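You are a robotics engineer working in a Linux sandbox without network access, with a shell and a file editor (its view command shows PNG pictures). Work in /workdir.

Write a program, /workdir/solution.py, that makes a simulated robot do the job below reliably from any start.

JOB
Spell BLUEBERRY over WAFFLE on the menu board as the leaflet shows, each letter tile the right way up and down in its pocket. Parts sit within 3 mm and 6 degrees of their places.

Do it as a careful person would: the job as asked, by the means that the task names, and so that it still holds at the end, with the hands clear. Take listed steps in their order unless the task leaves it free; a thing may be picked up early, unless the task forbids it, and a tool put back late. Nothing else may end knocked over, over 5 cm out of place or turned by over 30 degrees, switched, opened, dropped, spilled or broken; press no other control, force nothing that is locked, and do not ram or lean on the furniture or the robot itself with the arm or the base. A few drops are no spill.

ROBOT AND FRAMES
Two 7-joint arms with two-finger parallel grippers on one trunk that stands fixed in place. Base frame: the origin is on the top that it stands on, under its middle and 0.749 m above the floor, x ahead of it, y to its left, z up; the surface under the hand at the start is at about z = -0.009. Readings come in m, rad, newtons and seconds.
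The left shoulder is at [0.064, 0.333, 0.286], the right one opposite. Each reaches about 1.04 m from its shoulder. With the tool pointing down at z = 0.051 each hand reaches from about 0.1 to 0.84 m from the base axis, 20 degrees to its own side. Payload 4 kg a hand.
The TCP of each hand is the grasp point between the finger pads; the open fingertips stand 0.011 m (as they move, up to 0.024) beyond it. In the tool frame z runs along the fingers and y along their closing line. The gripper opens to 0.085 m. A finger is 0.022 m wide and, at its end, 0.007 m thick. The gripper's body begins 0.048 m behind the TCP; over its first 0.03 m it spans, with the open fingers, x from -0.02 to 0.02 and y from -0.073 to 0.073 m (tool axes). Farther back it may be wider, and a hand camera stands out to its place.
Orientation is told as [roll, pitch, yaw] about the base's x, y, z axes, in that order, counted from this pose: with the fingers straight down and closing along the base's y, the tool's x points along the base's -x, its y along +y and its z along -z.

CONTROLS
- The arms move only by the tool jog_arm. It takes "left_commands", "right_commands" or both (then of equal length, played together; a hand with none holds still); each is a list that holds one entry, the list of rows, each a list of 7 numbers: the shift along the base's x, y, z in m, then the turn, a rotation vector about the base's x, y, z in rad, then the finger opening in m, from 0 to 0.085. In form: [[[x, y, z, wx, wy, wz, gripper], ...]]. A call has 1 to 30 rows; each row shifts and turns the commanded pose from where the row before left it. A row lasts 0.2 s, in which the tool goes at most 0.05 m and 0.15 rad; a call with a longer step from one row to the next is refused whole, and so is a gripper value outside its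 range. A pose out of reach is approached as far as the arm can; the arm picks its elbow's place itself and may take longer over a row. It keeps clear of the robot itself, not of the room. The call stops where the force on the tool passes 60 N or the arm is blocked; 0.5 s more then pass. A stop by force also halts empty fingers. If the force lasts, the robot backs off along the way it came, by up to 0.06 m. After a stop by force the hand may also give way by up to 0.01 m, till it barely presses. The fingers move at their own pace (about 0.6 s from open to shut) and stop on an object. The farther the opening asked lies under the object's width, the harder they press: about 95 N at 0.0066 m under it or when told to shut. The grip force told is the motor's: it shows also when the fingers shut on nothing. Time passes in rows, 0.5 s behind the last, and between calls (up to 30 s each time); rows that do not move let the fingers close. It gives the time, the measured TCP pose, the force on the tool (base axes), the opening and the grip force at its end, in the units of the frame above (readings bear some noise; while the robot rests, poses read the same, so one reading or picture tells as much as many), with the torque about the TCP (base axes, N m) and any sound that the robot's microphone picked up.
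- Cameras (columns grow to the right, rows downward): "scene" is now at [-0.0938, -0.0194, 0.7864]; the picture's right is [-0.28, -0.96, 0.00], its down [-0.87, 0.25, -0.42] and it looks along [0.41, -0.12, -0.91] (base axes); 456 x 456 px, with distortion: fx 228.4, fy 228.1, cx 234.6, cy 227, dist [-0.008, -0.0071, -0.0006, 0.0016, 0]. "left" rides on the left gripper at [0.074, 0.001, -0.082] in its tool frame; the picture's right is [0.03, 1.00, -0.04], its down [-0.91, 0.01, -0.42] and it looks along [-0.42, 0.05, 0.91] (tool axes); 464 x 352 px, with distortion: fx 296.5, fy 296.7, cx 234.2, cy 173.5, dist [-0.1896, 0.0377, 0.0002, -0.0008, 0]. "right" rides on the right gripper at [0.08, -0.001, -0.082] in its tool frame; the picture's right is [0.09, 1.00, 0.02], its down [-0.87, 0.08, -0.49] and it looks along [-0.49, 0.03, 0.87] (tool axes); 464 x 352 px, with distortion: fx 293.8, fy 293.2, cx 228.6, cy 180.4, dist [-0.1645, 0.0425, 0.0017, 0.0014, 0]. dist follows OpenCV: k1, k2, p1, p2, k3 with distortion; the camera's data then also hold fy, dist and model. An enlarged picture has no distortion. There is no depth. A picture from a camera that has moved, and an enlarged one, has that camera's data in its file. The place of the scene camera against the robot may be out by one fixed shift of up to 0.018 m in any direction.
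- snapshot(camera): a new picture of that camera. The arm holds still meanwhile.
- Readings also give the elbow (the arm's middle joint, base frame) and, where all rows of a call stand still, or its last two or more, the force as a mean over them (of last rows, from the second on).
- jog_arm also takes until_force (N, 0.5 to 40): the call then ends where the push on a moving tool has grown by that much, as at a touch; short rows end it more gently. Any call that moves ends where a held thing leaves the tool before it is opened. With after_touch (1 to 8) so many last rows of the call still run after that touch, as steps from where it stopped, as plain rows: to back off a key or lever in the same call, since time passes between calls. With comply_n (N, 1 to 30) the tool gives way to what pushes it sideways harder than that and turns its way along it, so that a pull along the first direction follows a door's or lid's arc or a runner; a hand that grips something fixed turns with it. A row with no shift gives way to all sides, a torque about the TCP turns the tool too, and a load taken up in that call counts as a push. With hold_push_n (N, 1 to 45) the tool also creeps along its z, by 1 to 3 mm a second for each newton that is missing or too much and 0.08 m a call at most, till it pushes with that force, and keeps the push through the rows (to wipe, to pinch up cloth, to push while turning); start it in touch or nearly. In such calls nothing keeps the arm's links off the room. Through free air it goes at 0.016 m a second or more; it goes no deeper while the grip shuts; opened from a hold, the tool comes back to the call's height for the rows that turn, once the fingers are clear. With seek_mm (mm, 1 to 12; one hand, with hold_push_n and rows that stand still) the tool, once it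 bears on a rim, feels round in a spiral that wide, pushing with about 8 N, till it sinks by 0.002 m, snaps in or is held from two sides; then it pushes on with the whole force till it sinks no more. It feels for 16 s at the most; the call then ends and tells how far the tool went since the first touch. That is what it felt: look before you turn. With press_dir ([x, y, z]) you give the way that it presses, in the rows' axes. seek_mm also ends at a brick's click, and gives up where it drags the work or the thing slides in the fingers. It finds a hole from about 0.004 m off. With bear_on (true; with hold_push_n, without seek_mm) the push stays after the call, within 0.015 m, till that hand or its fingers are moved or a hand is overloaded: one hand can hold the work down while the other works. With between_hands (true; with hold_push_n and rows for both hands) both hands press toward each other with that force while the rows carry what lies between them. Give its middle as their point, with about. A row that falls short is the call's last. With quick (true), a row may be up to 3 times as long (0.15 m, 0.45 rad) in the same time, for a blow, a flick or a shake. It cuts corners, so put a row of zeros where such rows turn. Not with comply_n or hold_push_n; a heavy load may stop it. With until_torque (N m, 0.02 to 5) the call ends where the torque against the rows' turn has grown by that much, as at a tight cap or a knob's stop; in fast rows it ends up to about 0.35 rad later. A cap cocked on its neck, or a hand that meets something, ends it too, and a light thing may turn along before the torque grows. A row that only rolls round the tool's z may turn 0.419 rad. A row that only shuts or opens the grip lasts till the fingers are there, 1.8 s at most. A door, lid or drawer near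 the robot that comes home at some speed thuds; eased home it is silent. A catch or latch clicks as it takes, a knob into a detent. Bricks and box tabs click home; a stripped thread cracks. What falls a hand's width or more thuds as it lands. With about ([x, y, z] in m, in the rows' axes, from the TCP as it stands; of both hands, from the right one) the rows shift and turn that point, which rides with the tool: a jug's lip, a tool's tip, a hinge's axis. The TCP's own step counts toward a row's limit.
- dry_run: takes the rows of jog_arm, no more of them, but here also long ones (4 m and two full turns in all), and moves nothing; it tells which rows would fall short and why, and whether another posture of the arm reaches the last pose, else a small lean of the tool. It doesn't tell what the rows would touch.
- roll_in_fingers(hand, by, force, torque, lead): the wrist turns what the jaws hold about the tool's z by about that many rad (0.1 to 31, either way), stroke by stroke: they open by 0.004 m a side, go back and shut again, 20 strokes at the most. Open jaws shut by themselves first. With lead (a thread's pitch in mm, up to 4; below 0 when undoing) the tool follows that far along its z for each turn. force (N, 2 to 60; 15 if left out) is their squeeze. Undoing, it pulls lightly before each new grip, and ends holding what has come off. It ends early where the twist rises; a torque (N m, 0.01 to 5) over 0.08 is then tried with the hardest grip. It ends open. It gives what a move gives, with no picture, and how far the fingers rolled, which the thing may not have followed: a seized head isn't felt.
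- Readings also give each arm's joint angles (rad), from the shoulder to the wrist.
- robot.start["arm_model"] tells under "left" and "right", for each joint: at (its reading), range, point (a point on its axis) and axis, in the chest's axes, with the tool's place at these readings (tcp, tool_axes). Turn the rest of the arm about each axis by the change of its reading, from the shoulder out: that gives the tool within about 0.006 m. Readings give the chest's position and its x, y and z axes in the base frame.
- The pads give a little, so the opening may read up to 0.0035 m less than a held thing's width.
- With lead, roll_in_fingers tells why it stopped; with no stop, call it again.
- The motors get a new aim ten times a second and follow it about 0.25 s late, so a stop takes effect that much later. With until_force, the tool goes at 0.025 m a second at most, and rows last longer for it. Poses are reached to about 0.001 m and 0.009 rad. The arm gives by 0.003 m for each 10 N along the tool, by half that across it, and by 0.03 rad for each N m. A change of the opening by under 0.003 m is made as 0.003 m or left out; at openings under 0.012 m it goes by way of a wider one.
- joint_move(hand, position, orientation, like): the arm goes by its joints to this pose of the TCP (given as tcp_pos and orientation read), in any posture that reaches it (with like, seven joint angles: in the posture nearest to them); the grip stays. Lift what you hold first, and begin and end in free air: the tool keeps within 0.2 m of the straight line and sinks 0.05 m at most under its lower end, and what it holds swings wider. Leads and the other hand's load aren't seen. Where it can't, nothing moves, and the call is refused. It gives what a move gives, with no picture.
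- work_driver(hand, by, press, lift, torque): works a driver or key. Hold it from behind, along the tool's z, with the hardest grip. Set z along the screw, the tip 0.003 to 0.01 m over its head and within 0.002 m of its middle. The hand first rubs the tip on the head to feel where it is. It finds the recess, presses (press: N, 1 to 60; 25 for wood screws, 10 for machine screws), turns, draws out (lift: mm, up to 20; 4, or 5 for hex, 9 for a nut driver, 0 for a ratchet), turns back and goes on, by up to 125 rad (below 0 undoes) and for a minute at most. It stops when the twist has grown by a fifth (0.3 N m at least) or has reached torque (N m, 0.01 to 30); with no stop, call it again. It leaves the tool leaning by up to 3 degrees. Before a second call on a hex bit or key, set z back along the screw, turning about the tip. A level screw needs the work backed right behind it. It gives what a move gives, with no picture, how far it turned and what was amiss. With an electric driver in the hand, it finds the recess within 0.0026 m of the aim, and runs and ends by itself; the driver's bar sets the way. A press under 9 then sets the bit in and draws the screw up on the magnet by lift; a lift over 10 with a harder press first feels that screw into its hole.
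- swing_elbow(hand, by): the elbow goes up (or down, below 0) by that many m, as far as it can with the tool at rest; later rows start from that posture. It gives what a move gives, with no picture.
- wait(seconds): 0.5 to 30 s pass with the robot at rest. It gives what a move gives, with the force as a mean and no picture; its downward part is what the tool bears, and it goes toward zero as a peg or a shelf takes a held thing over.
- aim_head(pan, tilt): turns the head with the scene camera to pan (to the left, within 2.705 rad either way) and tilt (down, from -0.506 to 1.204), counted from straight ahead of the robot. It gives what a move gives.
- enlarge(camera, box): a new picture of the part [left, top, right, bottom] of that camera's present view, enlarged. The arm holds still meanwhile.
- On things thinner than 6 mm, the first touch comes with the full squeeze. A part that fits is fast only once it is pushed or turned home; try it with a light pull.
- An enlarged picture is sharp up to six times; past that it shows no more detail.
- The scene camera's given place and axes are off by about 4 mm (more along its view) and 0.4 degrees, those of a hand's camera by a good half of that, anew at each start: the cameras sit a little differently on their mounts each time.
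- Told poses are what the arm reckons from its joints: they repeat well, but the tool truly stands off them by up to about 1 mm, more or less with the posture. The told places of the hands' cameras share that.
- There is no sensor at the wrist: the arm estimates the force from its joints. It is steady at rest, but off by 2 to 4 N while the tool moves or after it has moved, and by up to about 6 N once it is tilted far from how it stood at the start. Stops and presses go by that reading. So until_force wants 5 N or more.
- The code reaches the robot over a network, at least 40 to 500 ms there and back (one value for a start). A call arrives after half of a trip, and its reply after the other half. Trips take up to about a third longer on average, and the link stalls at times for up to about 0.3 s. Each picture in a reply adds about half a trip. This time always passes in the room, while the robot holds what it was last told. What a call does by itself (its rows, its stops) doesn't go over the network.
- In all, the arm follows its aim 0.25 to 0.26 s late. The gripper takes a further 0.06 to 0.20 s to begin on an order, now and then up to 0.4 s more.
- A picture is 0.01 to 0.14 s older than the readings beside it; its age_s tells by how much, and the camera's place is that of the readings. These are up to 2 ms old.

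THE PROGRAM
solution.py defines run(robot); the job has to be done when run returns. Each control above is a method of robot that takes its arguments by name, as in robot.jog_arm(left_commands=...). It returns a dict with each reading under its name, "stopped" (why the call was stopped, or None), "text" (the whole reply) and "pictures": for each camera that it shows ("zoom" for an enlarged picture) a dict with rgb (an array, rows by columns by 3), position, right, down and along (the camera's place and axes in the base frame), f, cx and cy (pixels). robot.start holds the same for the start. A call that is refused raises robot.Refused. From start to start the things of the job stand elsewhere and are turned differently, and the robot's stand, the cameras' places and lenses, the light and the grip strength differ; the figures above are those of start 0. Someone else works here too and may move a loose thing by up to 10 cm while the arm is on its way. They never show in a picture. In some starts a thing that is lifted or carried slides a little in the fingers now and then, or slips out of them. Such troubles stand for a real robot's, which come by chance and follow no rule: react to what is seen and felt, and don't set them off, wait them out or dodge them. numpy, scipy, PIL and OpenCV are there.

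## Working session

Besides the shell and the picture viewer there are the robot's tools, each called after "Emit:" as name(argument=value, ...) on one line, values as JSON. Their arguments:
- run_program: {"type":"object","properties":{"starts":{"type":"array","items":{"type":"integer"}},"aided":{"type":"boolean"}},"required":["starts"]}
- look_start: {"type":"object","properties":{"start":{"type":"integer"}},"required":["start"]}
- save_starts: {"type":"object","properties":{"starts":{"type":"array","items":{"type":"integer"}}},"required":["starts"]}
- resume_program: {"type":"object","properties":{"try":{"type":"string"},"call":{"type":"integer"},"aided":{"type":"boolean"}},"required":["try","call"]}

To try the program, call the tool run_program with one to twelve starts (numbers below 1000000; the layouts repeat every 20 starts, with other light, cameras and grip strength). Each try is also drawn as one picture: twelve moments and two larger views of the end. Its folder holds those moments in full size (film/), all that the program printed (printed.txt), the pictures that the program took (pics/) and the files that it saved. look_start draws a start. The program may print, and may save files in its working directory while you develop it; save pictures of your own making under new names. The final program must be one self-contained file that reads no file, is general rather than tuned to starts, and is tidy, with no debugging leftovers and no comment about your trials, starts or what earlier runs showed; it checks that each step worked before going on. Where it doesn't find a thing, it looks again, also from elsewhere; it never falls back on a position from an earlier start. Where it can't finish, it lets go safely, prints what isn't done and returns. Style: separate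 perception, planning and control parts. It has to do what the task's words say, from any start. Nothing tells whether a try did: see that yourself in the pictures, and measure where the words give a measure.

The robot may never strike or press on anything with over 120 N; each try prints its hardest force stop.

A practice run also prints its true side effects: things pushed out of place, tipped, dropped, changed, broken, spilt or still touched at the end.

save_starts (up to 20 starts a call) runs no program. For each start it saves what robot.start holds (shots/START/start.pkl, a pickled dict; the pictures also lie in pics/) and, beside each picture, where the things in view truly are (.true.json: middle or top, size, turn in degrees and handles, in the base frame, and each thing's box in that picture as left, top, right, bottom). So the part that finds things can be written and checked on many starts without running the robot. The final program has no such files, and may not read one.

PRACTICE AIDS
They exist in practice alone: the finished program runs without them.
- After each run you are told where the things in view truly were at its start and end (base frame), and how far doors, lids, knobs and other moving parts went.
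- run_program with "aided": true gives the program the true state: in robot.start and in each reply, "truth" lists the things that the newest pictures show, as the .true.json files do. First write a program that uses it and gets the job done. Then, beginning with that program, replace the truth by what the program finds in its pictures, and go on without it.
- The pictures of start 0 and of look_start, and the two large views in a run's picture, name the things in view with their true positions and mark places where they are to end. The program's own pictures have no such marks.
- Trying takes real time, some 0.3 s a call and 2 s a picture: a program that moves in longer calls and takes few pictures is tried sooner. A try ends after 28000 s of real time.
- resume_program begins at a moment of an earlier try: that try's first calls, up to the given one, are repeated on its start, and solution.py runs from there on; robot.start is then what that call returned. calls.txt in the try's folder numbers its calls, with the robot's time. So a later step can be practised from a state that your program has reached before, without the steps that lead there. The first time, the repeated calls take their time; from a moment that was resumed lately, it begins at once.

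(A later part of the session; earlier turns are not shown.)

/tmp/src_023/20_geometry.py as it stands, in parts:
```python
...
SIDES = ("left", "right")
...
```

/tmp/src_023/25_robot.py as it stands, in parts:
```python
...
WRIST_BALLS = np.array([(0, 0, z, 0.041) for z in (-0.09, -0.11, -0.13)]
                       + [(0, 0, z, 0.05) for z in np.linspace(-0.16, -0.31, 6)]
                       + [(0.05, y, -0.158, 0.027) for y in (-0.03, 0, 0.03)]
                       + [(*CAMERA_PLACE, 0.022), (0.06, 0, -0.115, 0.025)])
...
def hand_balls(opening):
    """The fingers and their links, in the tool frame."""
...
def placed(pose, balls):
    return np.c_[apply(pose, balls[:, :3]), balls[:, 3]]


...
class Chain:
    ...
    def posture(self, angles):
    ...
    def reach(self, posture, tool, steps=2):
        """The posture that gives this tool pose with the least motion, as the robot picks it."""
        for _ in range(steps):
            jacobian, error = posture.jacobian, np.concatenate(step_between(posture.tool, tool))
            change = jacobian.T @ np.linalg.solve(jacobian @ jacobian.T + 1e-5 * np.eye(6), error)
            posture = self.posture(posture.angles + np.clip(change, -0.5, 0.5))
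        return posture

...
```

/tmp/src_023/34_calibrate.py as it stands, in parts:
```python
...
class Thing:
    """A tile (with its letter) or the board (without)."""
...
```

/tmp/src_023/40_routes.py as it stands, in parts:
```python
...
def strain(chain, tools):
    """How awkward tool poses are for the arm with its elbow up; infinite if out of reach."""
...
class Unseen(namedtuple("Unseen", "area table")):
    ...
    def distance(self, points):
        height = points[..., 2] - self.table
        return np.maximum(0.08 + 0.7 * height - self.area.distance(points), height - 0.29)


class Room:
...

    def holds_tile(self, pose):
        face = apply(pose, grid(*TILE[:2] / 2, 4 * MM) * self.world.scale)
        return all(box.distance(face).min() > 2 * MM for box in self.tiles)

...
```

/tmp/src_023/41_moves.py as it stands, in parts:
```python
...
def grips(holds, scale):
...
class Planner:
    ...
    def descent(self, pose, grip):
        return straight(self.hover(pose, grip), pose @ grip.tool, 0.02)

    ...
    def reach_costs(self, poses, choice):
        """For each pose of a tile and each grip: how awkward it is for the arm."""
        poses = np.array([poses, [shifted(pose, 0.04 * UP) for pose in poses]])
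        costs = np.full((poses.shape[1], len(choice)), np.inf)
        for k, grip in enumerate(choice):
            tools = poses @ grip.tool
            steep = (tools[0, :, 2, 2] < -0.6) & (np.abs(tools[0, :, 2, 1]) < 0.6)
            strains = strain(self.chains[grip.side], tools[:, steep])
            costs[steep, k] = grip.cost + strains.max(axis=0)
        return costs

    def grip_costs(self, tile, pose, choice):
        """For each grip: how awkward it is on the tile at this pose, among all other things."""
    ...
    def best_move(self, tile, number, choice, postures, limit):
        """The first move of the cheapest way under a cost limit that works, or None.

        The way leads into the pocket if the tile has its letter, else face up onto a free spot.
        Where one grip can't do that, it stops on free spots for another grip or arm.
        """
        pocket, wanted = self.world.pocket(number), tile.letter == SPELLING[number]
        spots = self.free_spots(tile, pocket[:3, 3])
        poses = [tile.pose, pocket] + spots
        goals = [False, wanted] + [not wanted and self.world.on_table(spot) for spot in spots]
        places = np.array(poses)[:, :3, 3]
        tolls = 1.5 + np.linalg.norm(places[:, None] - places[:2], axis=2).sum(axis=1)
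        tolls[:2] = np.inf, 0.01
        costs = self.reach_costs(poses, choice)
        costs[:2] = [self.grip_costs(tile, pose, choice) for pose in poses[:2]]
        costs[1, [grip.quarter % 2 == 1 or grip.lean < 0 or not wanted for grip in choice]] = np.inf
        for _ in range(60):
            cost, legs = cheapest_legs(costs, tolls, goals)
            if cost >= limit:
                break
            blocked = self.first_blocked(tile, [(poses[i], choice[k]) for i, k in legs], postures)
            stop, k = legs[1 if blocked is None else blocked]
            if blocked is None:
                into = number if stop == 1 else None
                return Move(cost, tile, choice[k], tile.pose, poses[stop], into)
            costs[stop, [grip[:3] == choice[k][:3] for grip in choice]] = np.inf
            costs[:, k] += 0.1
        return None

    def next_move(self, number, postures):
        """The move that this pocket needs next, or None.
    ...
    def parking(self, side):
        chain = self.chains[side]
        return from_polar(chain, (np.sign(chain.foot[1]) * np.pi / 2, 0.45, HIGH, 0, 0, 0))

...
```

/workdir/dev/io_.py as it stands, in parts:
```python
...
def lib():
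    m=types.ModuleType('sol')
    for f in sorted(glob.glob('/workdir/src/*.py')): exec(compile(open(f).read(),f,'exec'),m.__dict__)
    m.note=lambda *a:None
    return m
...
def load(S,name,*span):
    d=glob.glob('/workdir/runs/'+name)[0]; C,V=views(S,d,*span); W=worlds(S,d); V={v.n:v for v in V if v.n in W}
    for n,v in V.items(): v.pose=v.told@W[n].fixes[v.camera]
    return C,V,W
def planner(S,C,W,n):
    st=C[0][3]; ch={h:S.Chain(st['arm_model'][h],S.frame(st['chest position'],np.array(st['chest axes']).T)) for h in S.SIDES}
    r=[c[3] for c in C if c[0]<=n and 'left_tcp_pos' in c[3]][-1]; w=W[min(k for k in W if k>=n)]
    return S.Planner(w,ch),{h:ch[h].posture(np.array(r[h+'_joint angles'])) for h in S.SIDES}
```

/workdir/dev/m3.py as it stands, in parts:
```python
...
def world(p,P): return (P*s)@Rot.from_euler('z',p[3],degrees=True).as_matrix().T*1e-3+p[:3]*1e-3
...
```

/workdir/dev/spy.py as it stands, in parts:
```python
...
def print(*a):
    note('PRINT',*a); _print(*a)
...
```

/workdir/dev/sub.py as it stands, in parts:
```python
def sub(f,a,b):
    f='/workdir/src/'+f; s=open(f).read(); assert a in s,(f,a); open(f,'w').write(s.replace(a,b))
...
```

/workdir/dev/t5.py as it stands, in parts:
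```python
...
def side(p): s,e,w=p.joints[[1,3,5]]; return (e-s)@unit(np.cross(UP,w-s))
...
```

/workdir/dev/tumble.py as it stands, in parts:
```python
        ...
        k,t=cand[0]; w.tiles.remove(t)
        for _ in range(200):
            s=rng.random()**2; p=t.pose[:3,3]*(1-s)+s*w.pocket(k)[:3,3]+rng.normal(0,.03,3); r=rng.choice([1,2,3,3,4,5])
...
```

```bash
cd /workdir && python3 - <<'E'
import sys; sys.path.insert(0,'dev')
from sub import sub
sub('40_routes.py','''    def holds_tile(self, pose):''','''    def holds_wrists(self, tools):
        """For each of many poses of the tool: is the wrist clear of all that is tall?"""
        centres = WRIST_BALLS[:, :3] @ tools[:, :3, :3].swapaxes(1, 2) + tools[:, None, :3, 3]
        clear = [solid.distance(centres) - WRIST_BALLS[:, 3] > gap for solid, gap in self.tall]
        return np.all(clear, axis=(0, 2))

    def holds_tile(self, pose):''')
sub('41_moves.py','''        costs = np.full((poses.shape[1], len(choice)), np.inf)
        for k, grip in enumerate(choice):
            tools = poses @ grip.tool
            steep = (tools[0, :, 2, 2] < -0.6) & (np.abs(tools[0, :, 2, 1]) < 0.6)
            strains = strain(self.chains[grip.side], tools[:, steep])
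            costs[steep, k] = grip.cost + strains.max(axis=0)
''','''        rooms = {side: self.room(side) for side in SIDES}
        costs = np.full((poses.shape[1], len(choice)), np.inf)
        for k, grip in enumerate(choice):
            tools, room = poses @ grip.tool, rooms[grip.side]
            usable = (tools[0, :, 2, 2] < -0.6) & (np.abs(tools[0, :, 2, 1]) < 0.6)
            usable[usable] = room.holds_wrists(tools[0, usable])
            costs[usable, k] = grip.cost + strain(room.chain, tools[:, usable]).max(axis=0)
''')
sub('41_moves.py','for _ in range(60):','for _ in range(200):')
E
rm /tmp/tumble_*; export OMP_NUM_THREADS=1 OPENBLAS_NUM_THREADS=1; (timeout 560 python3 dev/tumble.py 0 8 > /tmp/t0.txt 2>&1 & timeout 560 python3 dev/tumble.py 1 8 > /tmp/t1.txt 2>&1; wait); cat /tmp/t0.txt /tmp/t1.txt
```

```text
019_start142 151 rest 2 [-0.115  0.589] first grips 0 spots 16 0.4s
019_start144 377 rest 2 [0.07 0.23] first grips 5 spots 16 1.5s
020_start158 247 rest 5 [ 0.29  -0.364] first grips 0 spots 16 0.4s
020_start158 117 rest 4 [ 0.088 -0.026] first grips 0 spots 16 0.5s
{(np.False_, True): 50, (np.True_, True): 26, (np.False_, False): 4} time median 0.8 max 3.1
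020_start155 486 rest 3 [0.147 0.131] first grips 12 spots 16 5.1s
020_start159 456 rest 5 [ 0.271 -0.55 ] first grips 5 spots 16 0.4s
{(np.False_, True): 54, (np.True_, True): 24, (np.True_, False): 1, (np.False_, False): 1} time median 0.7 max 5.1
```

```bash
cd /workdir && cat > dev/tumble_why.py <<'E'
import sys; sys.path.insert(0,'/workdir/dev')
from io_ import *
import time,collections
S=lib()
names=['Lplate','Lconn','Lcol','Lsh','Rplate','Rconn','Rcol','Rsh','mast','foot','bracket','unseen','leaflet']
def reasons(P,tile,pose,g):
    room=P.room(g.side,tile); others=[t for t in P.world.tiles if t is not tile]
    B=np.r_[S.hand_balls(g.width+.004),S.WRIST_BALLS]; bb=np.concatenate([S.placed(t,B) for t in P.descent(pose,g)]); o=[]
    for j,(s,m) in enumerate(room.tall+[(s,.0015) for s in room.low]):
        d=s.distance(bb[:,:3])-bb[:,3]
        if d.min()<m: o.append(names[j] if j<len(room.tall) else others[j-len(room.tall)].letter if j-len(room.tall)<len(room.tiles) else 'table' if isinstance(s,S.Convex) else 'board')
    return tuple(o)
for fn in sorted(glob.glob('/tmp/tumble_*.pkl')):
    name,n,k,pose,letter,old=pickle.load(open(fn,'rb'))
    C,V,W=load(S,name,0,0); P,po=planner(S,C,W,n); w=P.world
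    po={h:P.chains[h].reach(P.chains[h].posture(np.array(S.PARKED_ANGLES)),P.parking(h),8) for h in po}
    w.tiles=[t for t in w.tiles if not np.allclose(t.pose,old)]; t=S.Thing(pose,letter); w.tiles.append(t)
    ch=list(S.grips(S.TURNING_HOLDS,w.scale)); print('==',name,n,letter,pose[:3,3].round(3),'normal',pose[:3,2].round(1))
    R=collections.Counter()
    for g in ch:
        tool=pose@g.tool
        if tool[2,2]<-.6 and abs(tool[2,1])<.6: R[reasons(P,t,pose,g) if S.strain(P.chains[g.side],tool)<np.inf else 'reach']+=1
    print('  first',dict(R)); c=P.grip_costs(t,pose,ch); print('  ',[(g.side[0],g.quarter,float(g.lean),round(x,1)) for g,x in zip(ch,c.tolist()) if x<np.inf][:14])
    fb=P.first_blocked; R=collections.Counter()
    def f(tile,legs,postures):
        b=fb(tile,legs,postures)
        if b is not None: R[(b,reasons(P,tile,*legs[b]))]+=1
        return b
    P.first_blocked=f; m=P.best_move(t,k,ch,po,np.inf); print('  ',m and m.cost,dict(R))
    P.first_blocked=fb; m=P.next_move(k,po); print('   next',m and (m.tile.letter,m.pocket))
E
python3 dev/tumble_why.py | cut -c1-700
```

```text
== 019_start142 151 E [-0.115  0.589  0.006] normal [-0.6 -0.8  0. ]
  first {('unseen',): 10, 'reach': 10}
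   []
   None {}
   next ('E', 3)
== 019_start144 377 E [0.07  0.23  0.012] normal [0.8 0.7 0. ]
  first {(): 5, 'reach': 10, ('Lconn', 'Lcol', 'Lsh'): 4, ('Lsh',): 1}
   [('l', 0, -135.0, 1.0), ('r', 0, -135.0, 1.1), ('r', 0, -112.5, 1.0), ('l', 2, 135.0, 5.6), ('r', 2, 135.0, 1.1)]
   None {(1, ('W', 'board')): 2, (3, ('A', 'F', 'board')): 2, (2, ('A', 'F', 'board')): 2, (3, ('W', 'board')): 1, (0, ()): 5, (2, ('W', 'board')): 2, (2, ('mast', 'bracket')): 1, (3, ('F', 'board')): 1}
   next None
== 020_start155 486 ? [ 0.147  0.131 -0.005] normal [-0.  0. -1.]
  first {'reach': 12, (): 12, ('board',): 6, ('mast', 'foot', 'bracket'): 2, ('Lplate', 'Lconn', 'Lcol', 'Lsh'): 1, ('Lcol', 'Lsh'): 2, ('mast',): 2, ('E', 'F', 'L', 'board'): 2, ('Lconn', 'Lcol', 'Lsh'): 1}
   [('r', 0, -157.5, 1.0), ('r', 0, 157.5, 1.0), ('r', 0, 180.0, 1.0), ('l', 1, -157.5, 5.6), ('r', 1, -157.5, 1.5), ('r', 1, 180.0, 1.0), ('r', 2, -157.5, 1.0), ('r', 2, 157.5, 1.0), ('r', 2, 180.0, 1.0), ('l', 3, 157.5, 1.0), ('r', 3, 157.5, 1.5), ('r', 3, 180.0, 1.0)]
   None {(2, ('board',)): 32, (3, ('board',)): 20, (2, ('F', 'F', 'board')): 9, (3, ('Lconn', 'Lcol')): 4, (1, ('foot',)): 2, (3, ('F', 'F', 'board')): 12, (2, ('Lsh',)): 4, (3, ('foot',)): 8, (3, ('foot', 'bracket')): 4, (2, ('K',)): 3, (2, ('foot',)): 7, (1, ('unseen',)): 3, (4, ('board',)): 8, (5, ('board',)): 26, (5, ('F', 'F', 'board')): 8, (3, ('Lconn', 'Lcol', 'Lsh')): 4, (4, ('Lconn', 'Lcol')): 4, (4, ('foot',)): 4, (3, ('unseen',)): 2, (5, ('Lsh',)): 4, (5, ('Lconn', 'Lcol', 'board')): 4, (5, ('foot',)): 7, (5, ('K',)): 4, (5, ('bracket', 'unseen')): 4, (5, ('unseen',)): 5, (7, ('foot',)): 1, (3, ('Lsh',)): 2, (2, ('foot', 'bracket')): 4, (3, ()): 1}
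   next ('A', None)
== 020_start158 247 Y [ 0.29  -0.364  0.007] normal [-1.   0.1  0. ]
  first {('Rcol', 'Rsh', 'board'): 2, 'reach': 12, ('Rsh', 'board'): 2, ('board',): 3, ('leaflet', 'board'): 1}
   []
   None {}
   next None
== 020_start158 117 L [ 0.088 -0.026  0.011] normal [0.3 1.  0. ]
  first {('Rcol', 'Rsh', 'bracket'): 2, 'reach': 8, ('foot', 'bracket'): 4, ('mast', 'foot', 'bracket'): 6}
   []
   None {}
   next None
== 020_start159 456 L [ 0.271 -0.55   0.015] normal [ 0.2 -1.   0. ]
  first {'reach': 12, ('unseen',): 2, (): 5, ('P',): 1}
   [('r', 0, 67.5, 1.0), ('r', 0, 90.0, 1.5), ('l', 0, 135.0, 1.9), ('r', 2, -90.0, 1.5), ('r', 2, -67.5, 2.5)]
   None {}
   next ('L', 1)
```

```bash
cd /workdir && python3 - <<'E'
import sys; sys.path.insert(0,'dev')
from sub import sub
sub('41_moves.py','''            costs[:, k] += 0.1
''','''            costs[:, k] += 0.1
            tolls[np.linalg.norm(places - places[stop], axis=1) < 0.04] += 0.1
''')
E
ls runs/024_start166/pics | head -8; ls runs/024_start166/pics | wc -l; cat runs/024_start166/pics/$(ls runs/024_start166/pics | grep json | sed -n 50p); echo; cat dev/sheet.py; awk '{printf "%s:%s ",$1,substr($4,1,2)}' runs/024_start166/calls.txt | cut -c1500-2500
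```

```text
000_left.json
000_left.png
000_right.json
000_right.png
000_scene.json
000_scene.png
011_scene.json
011_scene.png
200
{"position": [0.4046, -0.1497, 0.1576], "right": [0.9799, -0.1971, -0.0317], "down": [-0.1658, -0.8919, 0.4207], "along": [-0.1111, -0.407, -0.9066], "f": 320.9, "cx": 226.9, "cy": 186.6, "fy": 320.5, "dist": [-0.1694, 0.0387, -0.0014, -0.0014, 0], "model": "radial", "age_s": 0.117}
import sys,glob,numpy as np
from PIL import Image, ImageDraw
def sheet(ims,out,cols=4,scale=1.0,labels=None):
    ims=[Image.fromarray(i) if isinstance(i,np.ndarray) else i for i in ims]
    w=max(i.width for i in ims); h=max(i.height for i in ims)
    rows=(len(ims)+cols-1)//cols
    W=Image.new('RGB',(w*min(cols,len(ims)),h*rows))
    for j,i in enumerate(ims): W.paste(i,(w*(j%cols),h*(j//cols)))
    if scale!=1: W=W.resize((int(W.width*scale),int(W.height*scale)),Image.LANCZOS)
    if labels:
        d=ImageDraw.Draw(W)
        for j,l in enumerate(labels): d.text((w*(j%cols)*scale+3,h*(j//cols)*scale+2),str(l),fill=(0,255,0))
    W.save(out)
if __name__=='__main__':
    fs=sys.argv[3:]
    sheet([Image.open(f).convert('RGB') for f in fs],'/workdir/my/a.png',int(sys.argv[1]),float(sys.argv[2]),[f.split('/')[-1] for f in fs])
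dr 231:jo 232:sn 233:jo 234:jo 235:jo 236:jo 237:sn 238:sw 239:dr 240:jo 241:sn 242:jo 243:jo 244:jo 245:jo 246:dr 247:jo 248:sn 249:jo 250:jo 251:jo 252:jo 253:sn 254:sw 255:dr 256:jo 257:jo 258:dr 259:jo 260:jo 261:sn 262:jo 263:jo 264:jo 265:jo 266:dr 267:jo 268:sn 269:jo 270:jo 271:jo 272:jo 273:sn 274:jo 275:jo 276:jo 277:jo 278:sn 279:sw 280:dr 281:jo 282:sn 283:jo 284:jo 285:dr 286:jo 287:sn 288:jo 289:jo 290:jo 291:jo 292:jo 293:sn 294:dr 295:jo 296:sn 297:sn 298:dr 299:jo 300:sn 301:jo 302:jo 303:jo 304:jo 305:dr 306:jo 307:jo 308:sn 309:jo 310:jo 311:jo 312:jo 313:sn 314:sw 315:dr 316:jo 317:jo 318:dr 319:jo 320:jo 321:sn 322:jo 323:jo 324:jo 325:jo 326:dr 327:jo 328:sn 329:jo 330:jo 331:jo 332:jo 333:sn 334:dr 335:jo 336:jo 337:dr 338:jo 339:jo 340:sn 341:jo 342:jo 343:jo 344:jo 345:dr 346:jo 347:sn 348:jo 349:jo 350:jo 351:jo 352:sn 353:sw 354:dr 355:jo 356:dr 357:jo 358:jo 359:sn 360:jo 361:jo 362:jo 363:jo 364:dr 365:jo 366:sn 367:jo 368:jo 369:jo 370:jo 371:sn 372:dr 373:
```

```bash
cd /workdir && ls runs/024_start166/pics/*.png | sed 's/.*\///' | tr '\n' ' ' | cut -c600-1400; python3 dev/sheet.py 3 0.9 $(ls runs/024_start166/pics/*.png | awk -F/ '{n=substr($NF,1,3)+0; if(n>=279&&n<=310)print}')
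```

```text
ng 159_left.png 166_right.png 173_right.png 179_right.png 188_left.png 196_left.png 201_left.png 204_left.png 212_left.png 217_left.png 223_left.png 230_left.png 235_left.png 239_left.png 246_left.png 251_left.png 255_left.png 259_left.png 266_left.png 272_left.png 276_left.png 283_left.png 289_left.png 298_right.png 305_right.png 310_right.png 315_right.png 320_right.png 325_left.png 332_left.png 335_left.png 336_left.png 339_left.png 347_left.png 353_left.png 361_right.png 369_right.png 374_right.png 382_left.png 389_left.png 394_left.png 402_right.png 409_right.png 414_right.png 421_left.png 428_left.png 433_left.png 436_left.png 443_left.png 449_left.png 452_left.png 459_left.png 464_left.png 467_left.png 470_left.png 
```

View /workdir/my/a.png

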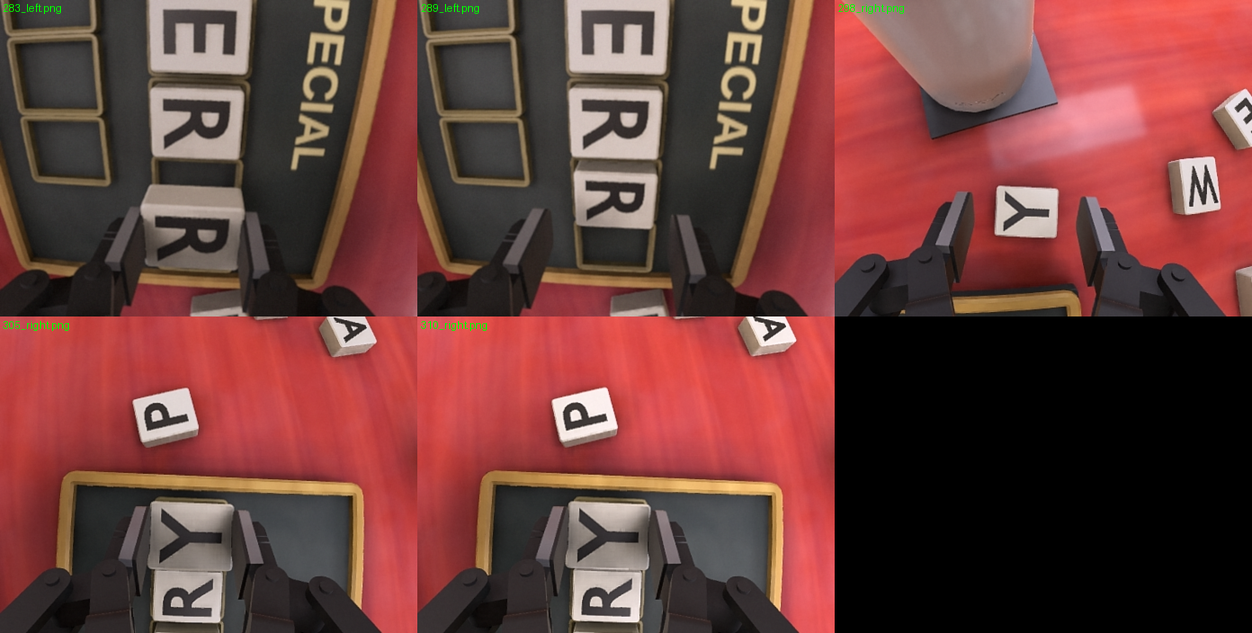

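```bash
cd /workdir && python3 dev/sheet.py 3 0.9 $(ls runs/024_start166/pics/*.png | awk -F/ '{n=substr($NF,1,3)+0; if(n>=325&&n<=347)print}'); sed -n 283,301p runs/024_start166/calls.txt | tr '\n' ';'; for n in 325 332 335 336 339; do cut -c1-45 runs/024_start166/pics/${n}_left.json; echo; done
```

```text
283 651.8 s jog_arm;284 660.6 s joint_move;285 660.9 s dry_run;286 664.9 s jog_arm;287 665.2 s snapshot;288 667.1 s jog_arm;289 670.3 s jog_arm;290 671.9 s jog_arm;291 673.8 s jog_arm;292 675.4 s jog_arm;293 675.7 s snapshot;294 678.6 s dry_run;295 682.0 s jog_arm;296 682.3 s snapshot;297 683.0 s snapshot;298 684.1 s dry_run;299 687.1 s jog_arm;300 687.4 s snapshot;301 689.2 s jog_arm;{"position": [0.2388, 0.5735, 0.1217], "right

{"position": [0.2381, 0.5743, 0.1212], "right

{"position": [0.2113, 0.476, 0.2147], "right"

{"position": [0.2113, 0.476, 0.2147], "right"

{"position": [0.2001, 0.5503, 0.1748], "right
```

View /workdir/my/a.png

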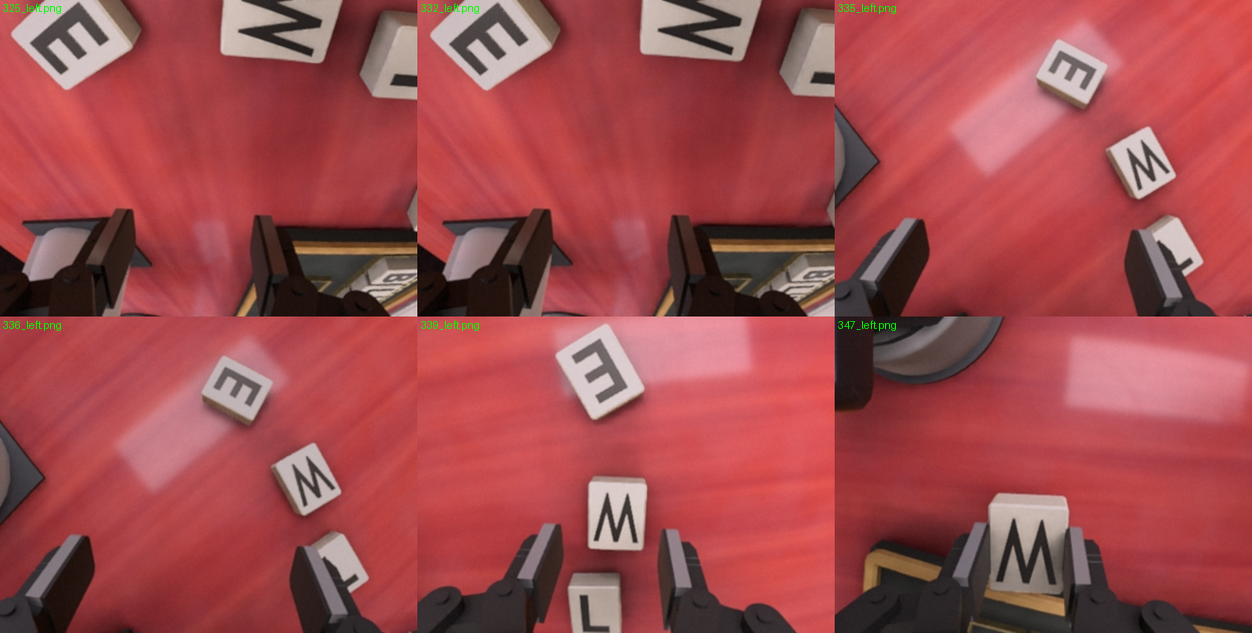

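```bash
cd /workdir && python3 - <<'E'
import glob,json,os
d='runs/024_start162'
calls=[l.split() for l in open(d+'/calls.txt')]
pics=sorted((f for f in glob.glob(d+'/pics/*.png') if not os.path.basename(f).startswith('000')),key=lambda f:int(os.path.basename(f).split('_')[0]))
sn=[c for c in calls if c[3] in('snapshot','enlarge')]
print(len(sn),len(pics))
M={int(c[0]):p for c,p in zip(sn,pics)}
dbl=[n for n in M if n+1 in M and 'scene' not in M[n] and 'zoom' not in M[n]]
print([(n,os.path.basename(M[n]),json.load(open(M[n][:-3]+'json'))['position']) for n in dbl])
print(' '.join('%d:%s'%(n,os.path.basename(p)[:5]) for n,p in M.items() if n>140))
E
```

```text
235 235
[(251, '290_left.png', [0.2035, 0.6838, 0.1471]), (629, '682_left.png', [0.2029, 0.6835, 0.1482]), (750, '805_left.png', [0.2152, 0.6049, 0.1476]), (810, '866_left.png', [0.2297, 0.4779, 0.1633]), (817, '873_right.png', [0.2304, 0.4557, 0.179])]
144:176_l 149:182_l 153:186_l 158:191_l 161:195_l 164:198_l 167:201_s 168:202_z 171:205_l 174:208_l 177:212_l 184:219_l 189:224_l 194:230_l 201:237_l 206:243_l 209:246_l 216:253_l 221:258_l 224:262_l 231:269_l 236:274_l 239:277_l 242:281_l 245:284_l 248:287_l 251:290_l 252:291_l 255:295_l 262:302_l 267:307_l 271:312_l 278:319_l 283:324_l 287:329_l 295:337_l 300:342_l 306:349_r 313:356_r 318:361_r 326:370_l 333:377_l 338:382_l 341:386_l 349:394_l 354:399_l 360:406_r 367:413_r 372:418_r 375:421_r 382:428_r 387:434_r 390:437_r 397:444_r 402:449_r 408:456_l 415:463_l 420:468_l 423:471_l 426:474_l 429:477_l 436:485_l 441:490_l 444:493_l 451:500_l 456:505_l 460:509_l 463:512_l 466:516_s 467:517_z 468:518_z 471:521_l 474:524_l 477:527_l 480:530_l 483:533_l 490:540_l 495:546_l 498:549_l 505:556_l 510:561_l 513:564_l 519:570_l 522:573_l 529:581_l 534:586_l 539:591_l 546:598_l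 551:603_l 556:609_l 563:616_l 568:621_l 572:625_l 575:628_l 578:631_s 579:632_z 580:633_z 583:636_l 586:639_l 589:642_l 592:645_l 595:648_s 596:649_z 597:650_z 600:653_l 603:656_l 606:659_l 609:662_l 612:665_s 613:666_z 614:667_z 617:670_l 620:673_l 623:676_l 626:679_l 629:682_l 630:683_l 633:686_l 636:689_l 639:692_s 640:693_z 641:694_z 642:695_s 643:696_z 644:697_z 645:698_z 646:699_z 647:700_z 648:701_z 649:702_z 650:703_z 651:704_z 654:707_r 657:710_r 660:713_r 664:717_r 667:720_r 671:724_r 676:730_r 679:733_r 687:741_l 691:745_l 694:748_l 697:751_l 702:757_r 707:762_l 710:765_l 713:768_l 717:772_l 724:779_l 729:784_l 732:787_l 735:790_l 738:793_s 739:794_z 740:795_z 743:798_l 746:801_l 750:805_l 751:806_l 754:809_l 757:812_l 760:815_s 761:816_z 762:817_z 765:820_l 768:823_l 774:829_r 781:836_r 786:841_r 793:848_l 796:851_l 799:855_s 800:856_z 803:859_l 806:862_l 810:866_l 811:867_l 817:873_r 818:874_r 824:880_l 831:887_l 836:892_l 841:898_l 847:904_r 854:911_r 859:916_r 866:923_l 869:926_l 872:929_s 873:930_z 874:931_z 877:934_l 880:937_l
```

```bash
cd /workdir && P=runs/024_start162/pics; python3 dev/sheet.py 4 0.7 $P/{281,284,287,290,512,521,524,527,564,570,682,686,689,805,866,873}_*.png
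```

```text
(no output)
```

View /workdir/my/a.png

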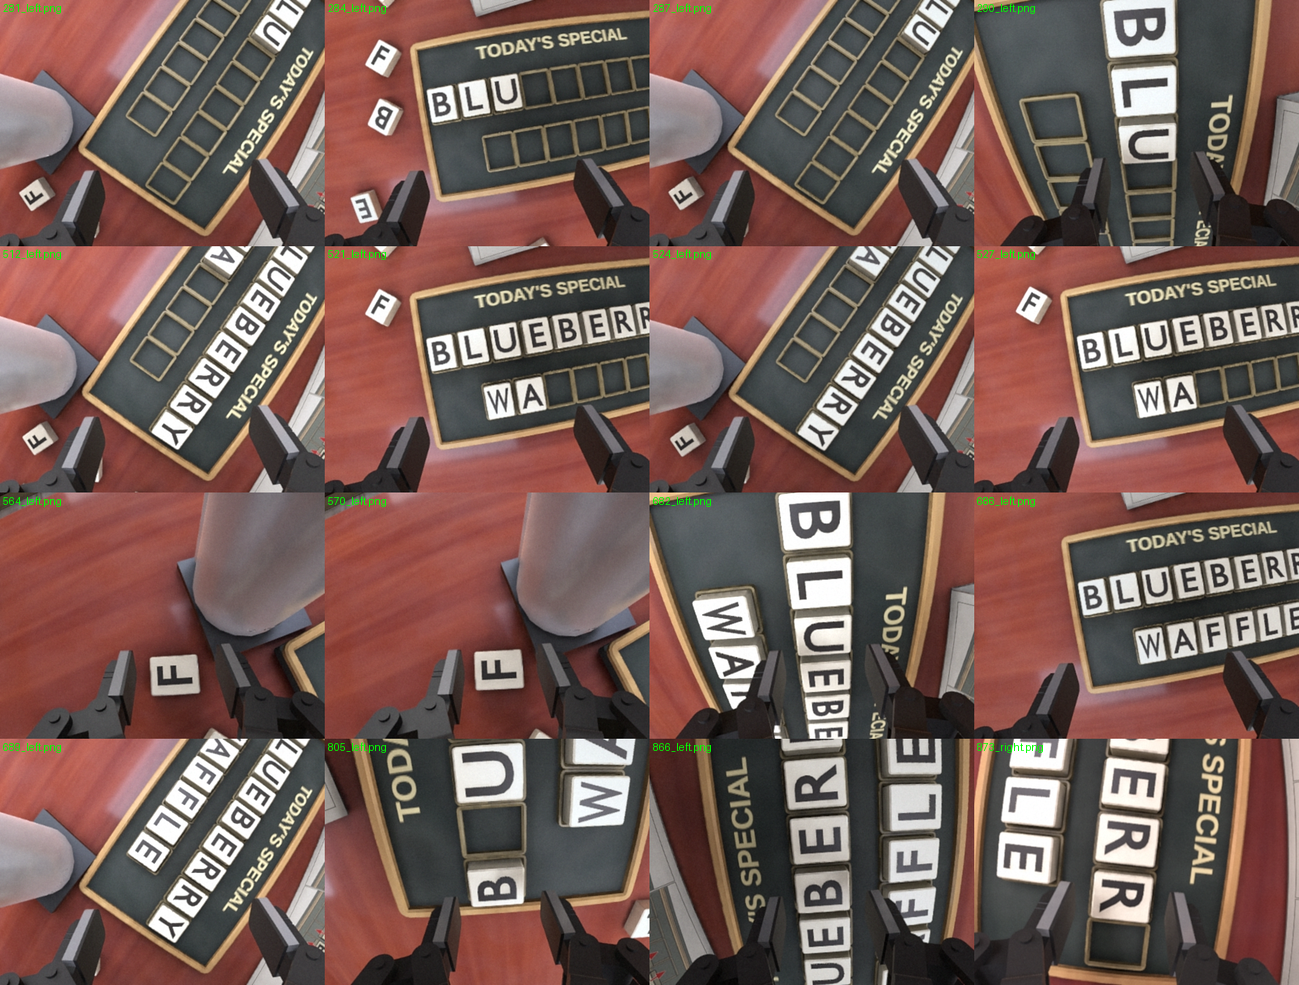

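```bash
cd /workdir && cat src/33_board.py | sed -n 1,110p; cat src/34_calibrate.py; sed -n 120,170p src/30_view.py
```

```text
# =============================================================================
# Perception: board and leaflet
# =============================================================================

PLAN_STEP = 3 * MM
PLAN_GRID = grid(0.5, 1.05, PLAN_STEP) + [0.3, 0, 0]  # the table top within the arms' reach

# How far a fit may move the board: the search widths of its passes in mm, and its freedom.
BOARD_FAR = ((8, 6, 4, 2.5, 1.5, 1), (0.02, 0.02, 0.05, 0.01, 0.01, 0.1))
BOARD_NEAR = ((4, 2.5, 1.5, 1), (0.02, 0.02, 1e-4, 3e-4, 3e-4, 0.1))
BOARD_SHIFTED = ((4, 2.5, 1.5, 1), (1e-3, 1e-3, 1e-7, 1e-7, 1e-7, 1e-7))


def board_edges(eye, filled):
    """Edges of the heading, the rims and the filled pockets' letters, as seen from `eye`."""
    parts = [along_line(end, start, 1.5 * MM, 0.5 * MM) for start, end in outlines(HEADING)]
    for (number, pocket), axis, sign in itertools.product(enumerate(POCKETS), (0, 1), (-1, 1)):
        out = sign * np.eye(3)[axis]
        along = np.cross(UP, out) * RIM_INNER[1 - axis]
        line = pocket + np.outer(np.linspace(-0.8, 0.8, 14), along)
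        beyond = (eye - pocket) @ out
        shared = np.linalg.norm(POCKETS - pocket - 2 * RIM_OUTER[axis] * out, axis=1).min() < MM
        if beyond < RIM_OUTER[axis] and not shared:
            parts.append((line + RIM_OUTER[axis] * out + RIM_HEIGHT * UP, np.tile(out, (14, 1))))
        if beyond > RIM_INNER[axis] and number not in filled:
            edge = RIM_INNER[axis] * out + RIM_HEIGHT * UP
            slanted = (beyond - RIM_INNER[axis]) / eye[2] > RIM_CHAMFER[0] / RIM_CHAMFER[1]
            edge += RIM_CHAMFER[0] * out if slanted else -RIM_CHAMFER[1] * UP
            parts.append((line + edge, np.tile(-out, (14, 1))))
    points, dark = joined(parts)
    shares = np.linspace(0, (TILE[2] - points[:, 2:]) / (eye[2] - points[:, 2:]), 5)
    sight_lines = points + shares * (eye - points)
    shown, letters = np.ones(len(points), bool), []
    for number in filled:
        inside = np.abs(sight_lines - POCKETS[number])[..., :2] < TILE[:2] / 2 + 2 * MM
        shown &= ~inside.all(axis=-1).any(axis=0)
        ink, to_ink = glyph_edges(SPELLING[number])
        letters.append((ink[::6] + POCKETS[number] + TILE[2] * UP, to_ink[::6]))
    return joined([(points[shown], dark[shown])] + letters)


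def fit_board(view, pose, scale, filled, search):
    edges = board_edges(apply(inverse(pose), view.eye) / scale, filled)
    return fit_edges(view, pose, scale, edges, np.array(search[0]) * MM, search[1])


def shows_frame(view, pose, scale):
    """Is the frame brighter than the slate beside it, on all sides that are in view?"""
    ends = (BOARD[:2] - FRAME_WIDTH) / 2 * np.array([(-1, -1), (1, -1), (1, 1), (-1, 1)])
    shares = []
    for start, end in zip(ends, np.roll(ends, -1, 0)):
        points, inward = along_line(start, end, 4 * MM, 20 * MM)
        pairs = np.array([points, points + 14 * MM * inward]) + RIM_HEIGHT * UP
        pairs = apply(pose, pairs * scale)
        shown = view.shows(pairs).all(axis=0)
        wood, slate = sample(view.rgb[..., 0], view.project(pairs))[:, shown]
        if len(wood) > 8:
            shares.append(np.mean(wood > 1.3 * slate))
    return min(shares, default=0) > 0.6


def board_pattern(brightness):
    """What marks the board in a plan: the dark slate, and thin bright lines."""
    smooth = cv2.GaussianBlur(brightness, (0, 0), 3)
    lines = cv2.GaussianBlur(brightness, (0, 0), 1) - smooth
    return np.dstack([np.tanh(3 * (0.6 - smooth)) * 0.4, np.tanh(8 * lines / (smooth + 0.1))])


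@lru_cache(None)
def board_template(yaw, scale):
    points = apply(flat(0, 0, 0, -yaw), grid(0.25, 0.25, PLAN_STEP / 3))[..., :2] / scale

    def inside(middle, half):
        offsets = np.abs(points - middle[:2])
        return (offsets[..., 0] < half[0]) & (offsets[..., 1] < half[1])

    slate = inside((0, 0), BOARD[:2] / 2 - FRAME_WIDTH)
    for pocket in POCKETS:
        slate &= inside(pocket, RIM_INNER) | ~inside(pocket, RIM_OUTER)
    brightness = cv2.resize(1 - 0.7 * slate.astype(np.float32), None, fx=1 / 3, fy=1 / 3,
                            interpolation=cv2.INTER_AREA)
    return board_pattern(brightness) * inside((0, 0), BOARD[:2] / 2)[1::3, 1::3, None]


def board_guesses(view, level):
    """The likeliest poses of the board on about this level, best first."""
    points = PLAN_GRID + UP * level
    shown = view.shows(points)
    if shown.sum() < 1000:
        return []
    red = sample(view.rgb[..., 0], view.project(points))
    plan = board_pattern(red / np.median(red[shown])) * shown[..., None]
    x, y, width, height = cv2.boundingRect(shown.astype(np.uint8))
    plan, points = (a[y:y + height, x:x + width] for a in (plan, points))
    margin = len(board_template(0, 1)) // 2
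    plan = np.pad(plan, ((margin, margin), (margin, margin), (0, 0)))
    guesses = []
    for yaw, scale in itertools.product(np.radians(np.arange(-180, 180, 3)), (0.96, 1.04)):
        scores = cv2.matchTemplate(plan, board_template(yaw, scale), cv2.TM_CCORR)
        place = points.reshape(-1, 3)[scores.argmax()]
        guesses.append((scores.max() / scale, flat(*place, yaw), scale))
    return [guess[1:] for guess in sorted(guesses, key=lambda guess: -guess[0])[:4]]


def find_board(view, level, scale, filled):
    """The board's fit in a picture that shows a good part of it, else None."""
    fits = []
    for pose, seeming in board_guesses(view, level):
        pose = shifted(pose, (pose[:3, 3] - view.eye) * (scale / seeming - 1))
        for slip in (-2, 0, 2):
# =============================================================================
# Perception: calibration
# =============================================================================

class Thing:
    """A tile (with its letter) or the board (without)."""

    def __init__(self, pose, letter=None):
        self.pose, self.letter = pose, letter
        self.pixel = np.inf  # the pixel size of the picture that gave the pose
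        self.pocket = None  # the number of its own pocket, once it is seen to sit there

    def __str__(self):
        return "upturned tile" if self.letter == BLANK else self.letter or "board"


Sighting = namedtuple("Sighting", "thing camera told points ideal noise")


def sighting(view, thing, pose, points, scale):
    """Where a view shows these points of a thing that lies flat on the table."""
    local = apply(inverse(view.pose) @ pose, points * scale)
    noise = np.hypot(0.4 / view.focal[0], 0.5 * MM / local[:, 2:])
    return Sighting(thing, view.camera, view.told, points, local[:, :2] / local[:, 2:], noise)


def calibrate(sightings, table, scale):
    """Camera fixes, table height, scale and poses of things that agree best with all sightings."""
    cameras = ("scene",) + SIDES
    things = list(dict.fromkeys(s.thing for s in sightings))
    counts = [len(s.points) for s in sightings]
    which = np.repeat([things.index(s.thing) for s in sightings], counts)
    camera = np.repeat([cameras.index(s.camera) for s in sightings], counts)
    told = np.repeat([s.told for s in sightings], counts, axis=0)
    points, ideal, noise = joined((s.points, s.ideal, s.noise) for s in sightings)
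    heights = np.array([TILE[2] if thing.letter else SLATE_HEIGHT for thing in things])
    expected = np.r_[np.zeros(18), table, scale]
    leeway = np.r_[np.repeat([0.02, 0.015, 0.006, 0.01, 0.006, 0.01], 3), 0.03, 0.1]

    def unpack(x):
        fixes = np.array([frame(fix[:3], turn(fix[3:])) for fix in x[:18].reshape(3, 6)])
        places = x[20:].reshape(-1, 3)
        poses = np.tile(np.eye(4), (len(things), 1, 1))
        poses[:, :3, :3] = turn(places[:, 2:] * UP)
        poses[:, :3, 3] = np.c_[places[:, :2], x[18] + heights * x[19]]
        return fixes, poses

    def misses(x, softness):
        fixes, poses = unpack(x)
        eyes = told @ fixes[camera]
        seen = np.einsum("nij,nj->ni", poses[which, :3, :3], points * x[19]) + poses[which, :3, 3]
        local = np.einsum("ni,nij->nj", seen - eyes[:, :3, 3], eyes[:, :3, :3])
        miss = ((local[:, :2] / local[:, 2:] - ideal) / noise).ravel()
        return np.r_[miss / (1 + miss ** 2 / 4) ** softness, (x[:20] - expected) / leeway]

    x = np.concatenate([expected] + [(*thing.pose[:2, 3], yaw_of(thing.pose)) for thing in things])
    for softness in (0.25, 0.45):  # wild sightings count less and less
        x = least_squares(misses, x, args=(softness,), x_scale="jac", max_nfev=30).x
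    fixes, poses = unpack(x)
    note("calibrated", len(sightings), np.std(misses(x, 0)), x[:20])
    return dict(zip(cameras, fixes)), x[18], x[19], dict(zip(things, poses))


    favour = np.where(np.abs(steps) <= reach[:, None], 1 - 0.4 * (steps / reach[:, None]) ** 2, 0)
    merit = fall * favour * (fall >= np.roll(fall, 1, 1)) * (fall >= np.roll(fall, -1, 1))
    best = np.clip(merit.argmax(axis=1), 1, len(steps) - 2)
    before, peak, after = (fall[np.arange(len(best)), best + k] for k in (-1, 0, 1))
    between = 0.25 * (before - after) / np.minimum(before - 2 * peak + after, -1e-6)
    return steps[best] + np.clip(between, -0.5, 0.5), np.where(merit.max(axis=1) > 0, peak, 0)


Fit = namedtuple("Fit", "pose points met")  # the edge points in view, and which of them were met


def fit_edges(view, pose, scale, edges, reaches, freedom):
    """Move a thing's pose until its edges lie on those of the picture.

    `edges` holds points of the thing and, in its face, the way to the dark side of each.
    `reaches` are the search widths of the passes. `freedom` is how far the pose may be off:
    three shifts and three turns in the thing's own axes.
    """
    stiffness = np.diag((0.25 / np.r_[freedom, 0.5]) ** 2)
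    moved = np.zeros(7)  # the seventh unknown is how far blur widens the bright side, in pixels
    fit = Fit(pose, np.zeros((1, 3)), np.zeros(1, bool))
    for reach in reaches:
        shown = view.shows(apply(pose, edges[0] * scale), 3)
        if shown.sum() < 12:
            break
        points, dark = edges[0][shown] * scale, edges[1][shown]
        pixels = view.project(apply(pose, points))
        motion = np.stack([view.project(apply(pose, points + d)) - pixels
                           for d in np.eye(3) * 1e-5], axis=2) / 1e-5
        along = np.einsum("nij,nj->ni", motion, np.cross(dark, UP))
        across = unit(along[:, ::-1] * [1, -1])
        across *= np.sign(np.einsum("ni,nij,nj->n", across, motion, dark))[:, None]
        slope = np.einsum("ni,nij->nj", across, motion)
        pixels_per_m = np.einsum("nj,nj->n", slope, dark)
        offset, strength = find_edges(view.grey, pixels, across,
                                      np.clip(reach * pixels_per_m, 1.5, 30))
        clear = strength > max(1.2, 0.2 * np.median(strength))
        tolerance = np.maximum(0.7, 0.3 * reach * pixels_per_m)
        jacobian = np.c_[slope, np.cross(points, slope), np.ones(len(points))]
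        moved[6], step = 0, np.zeros(7)
        for _ in range(6):
            weighted = jacobian.T * clear / (1 + ((offset - jacobian @ step) / tolerance) ** 2) ** 2
            step = np.linalg.solve(weighted @ jacobian + stiffness,
                                   weighted @ offset - stiffness @ moved)
        moved += step
        pose = pose @ frame(step[:3], turn(step[3:6]))
        met = clear & (np.abs(offset - jacobian @ step) < 1.5 * tolerance)
        fit = Fit(pose, points / scale, met)
    return fit
```

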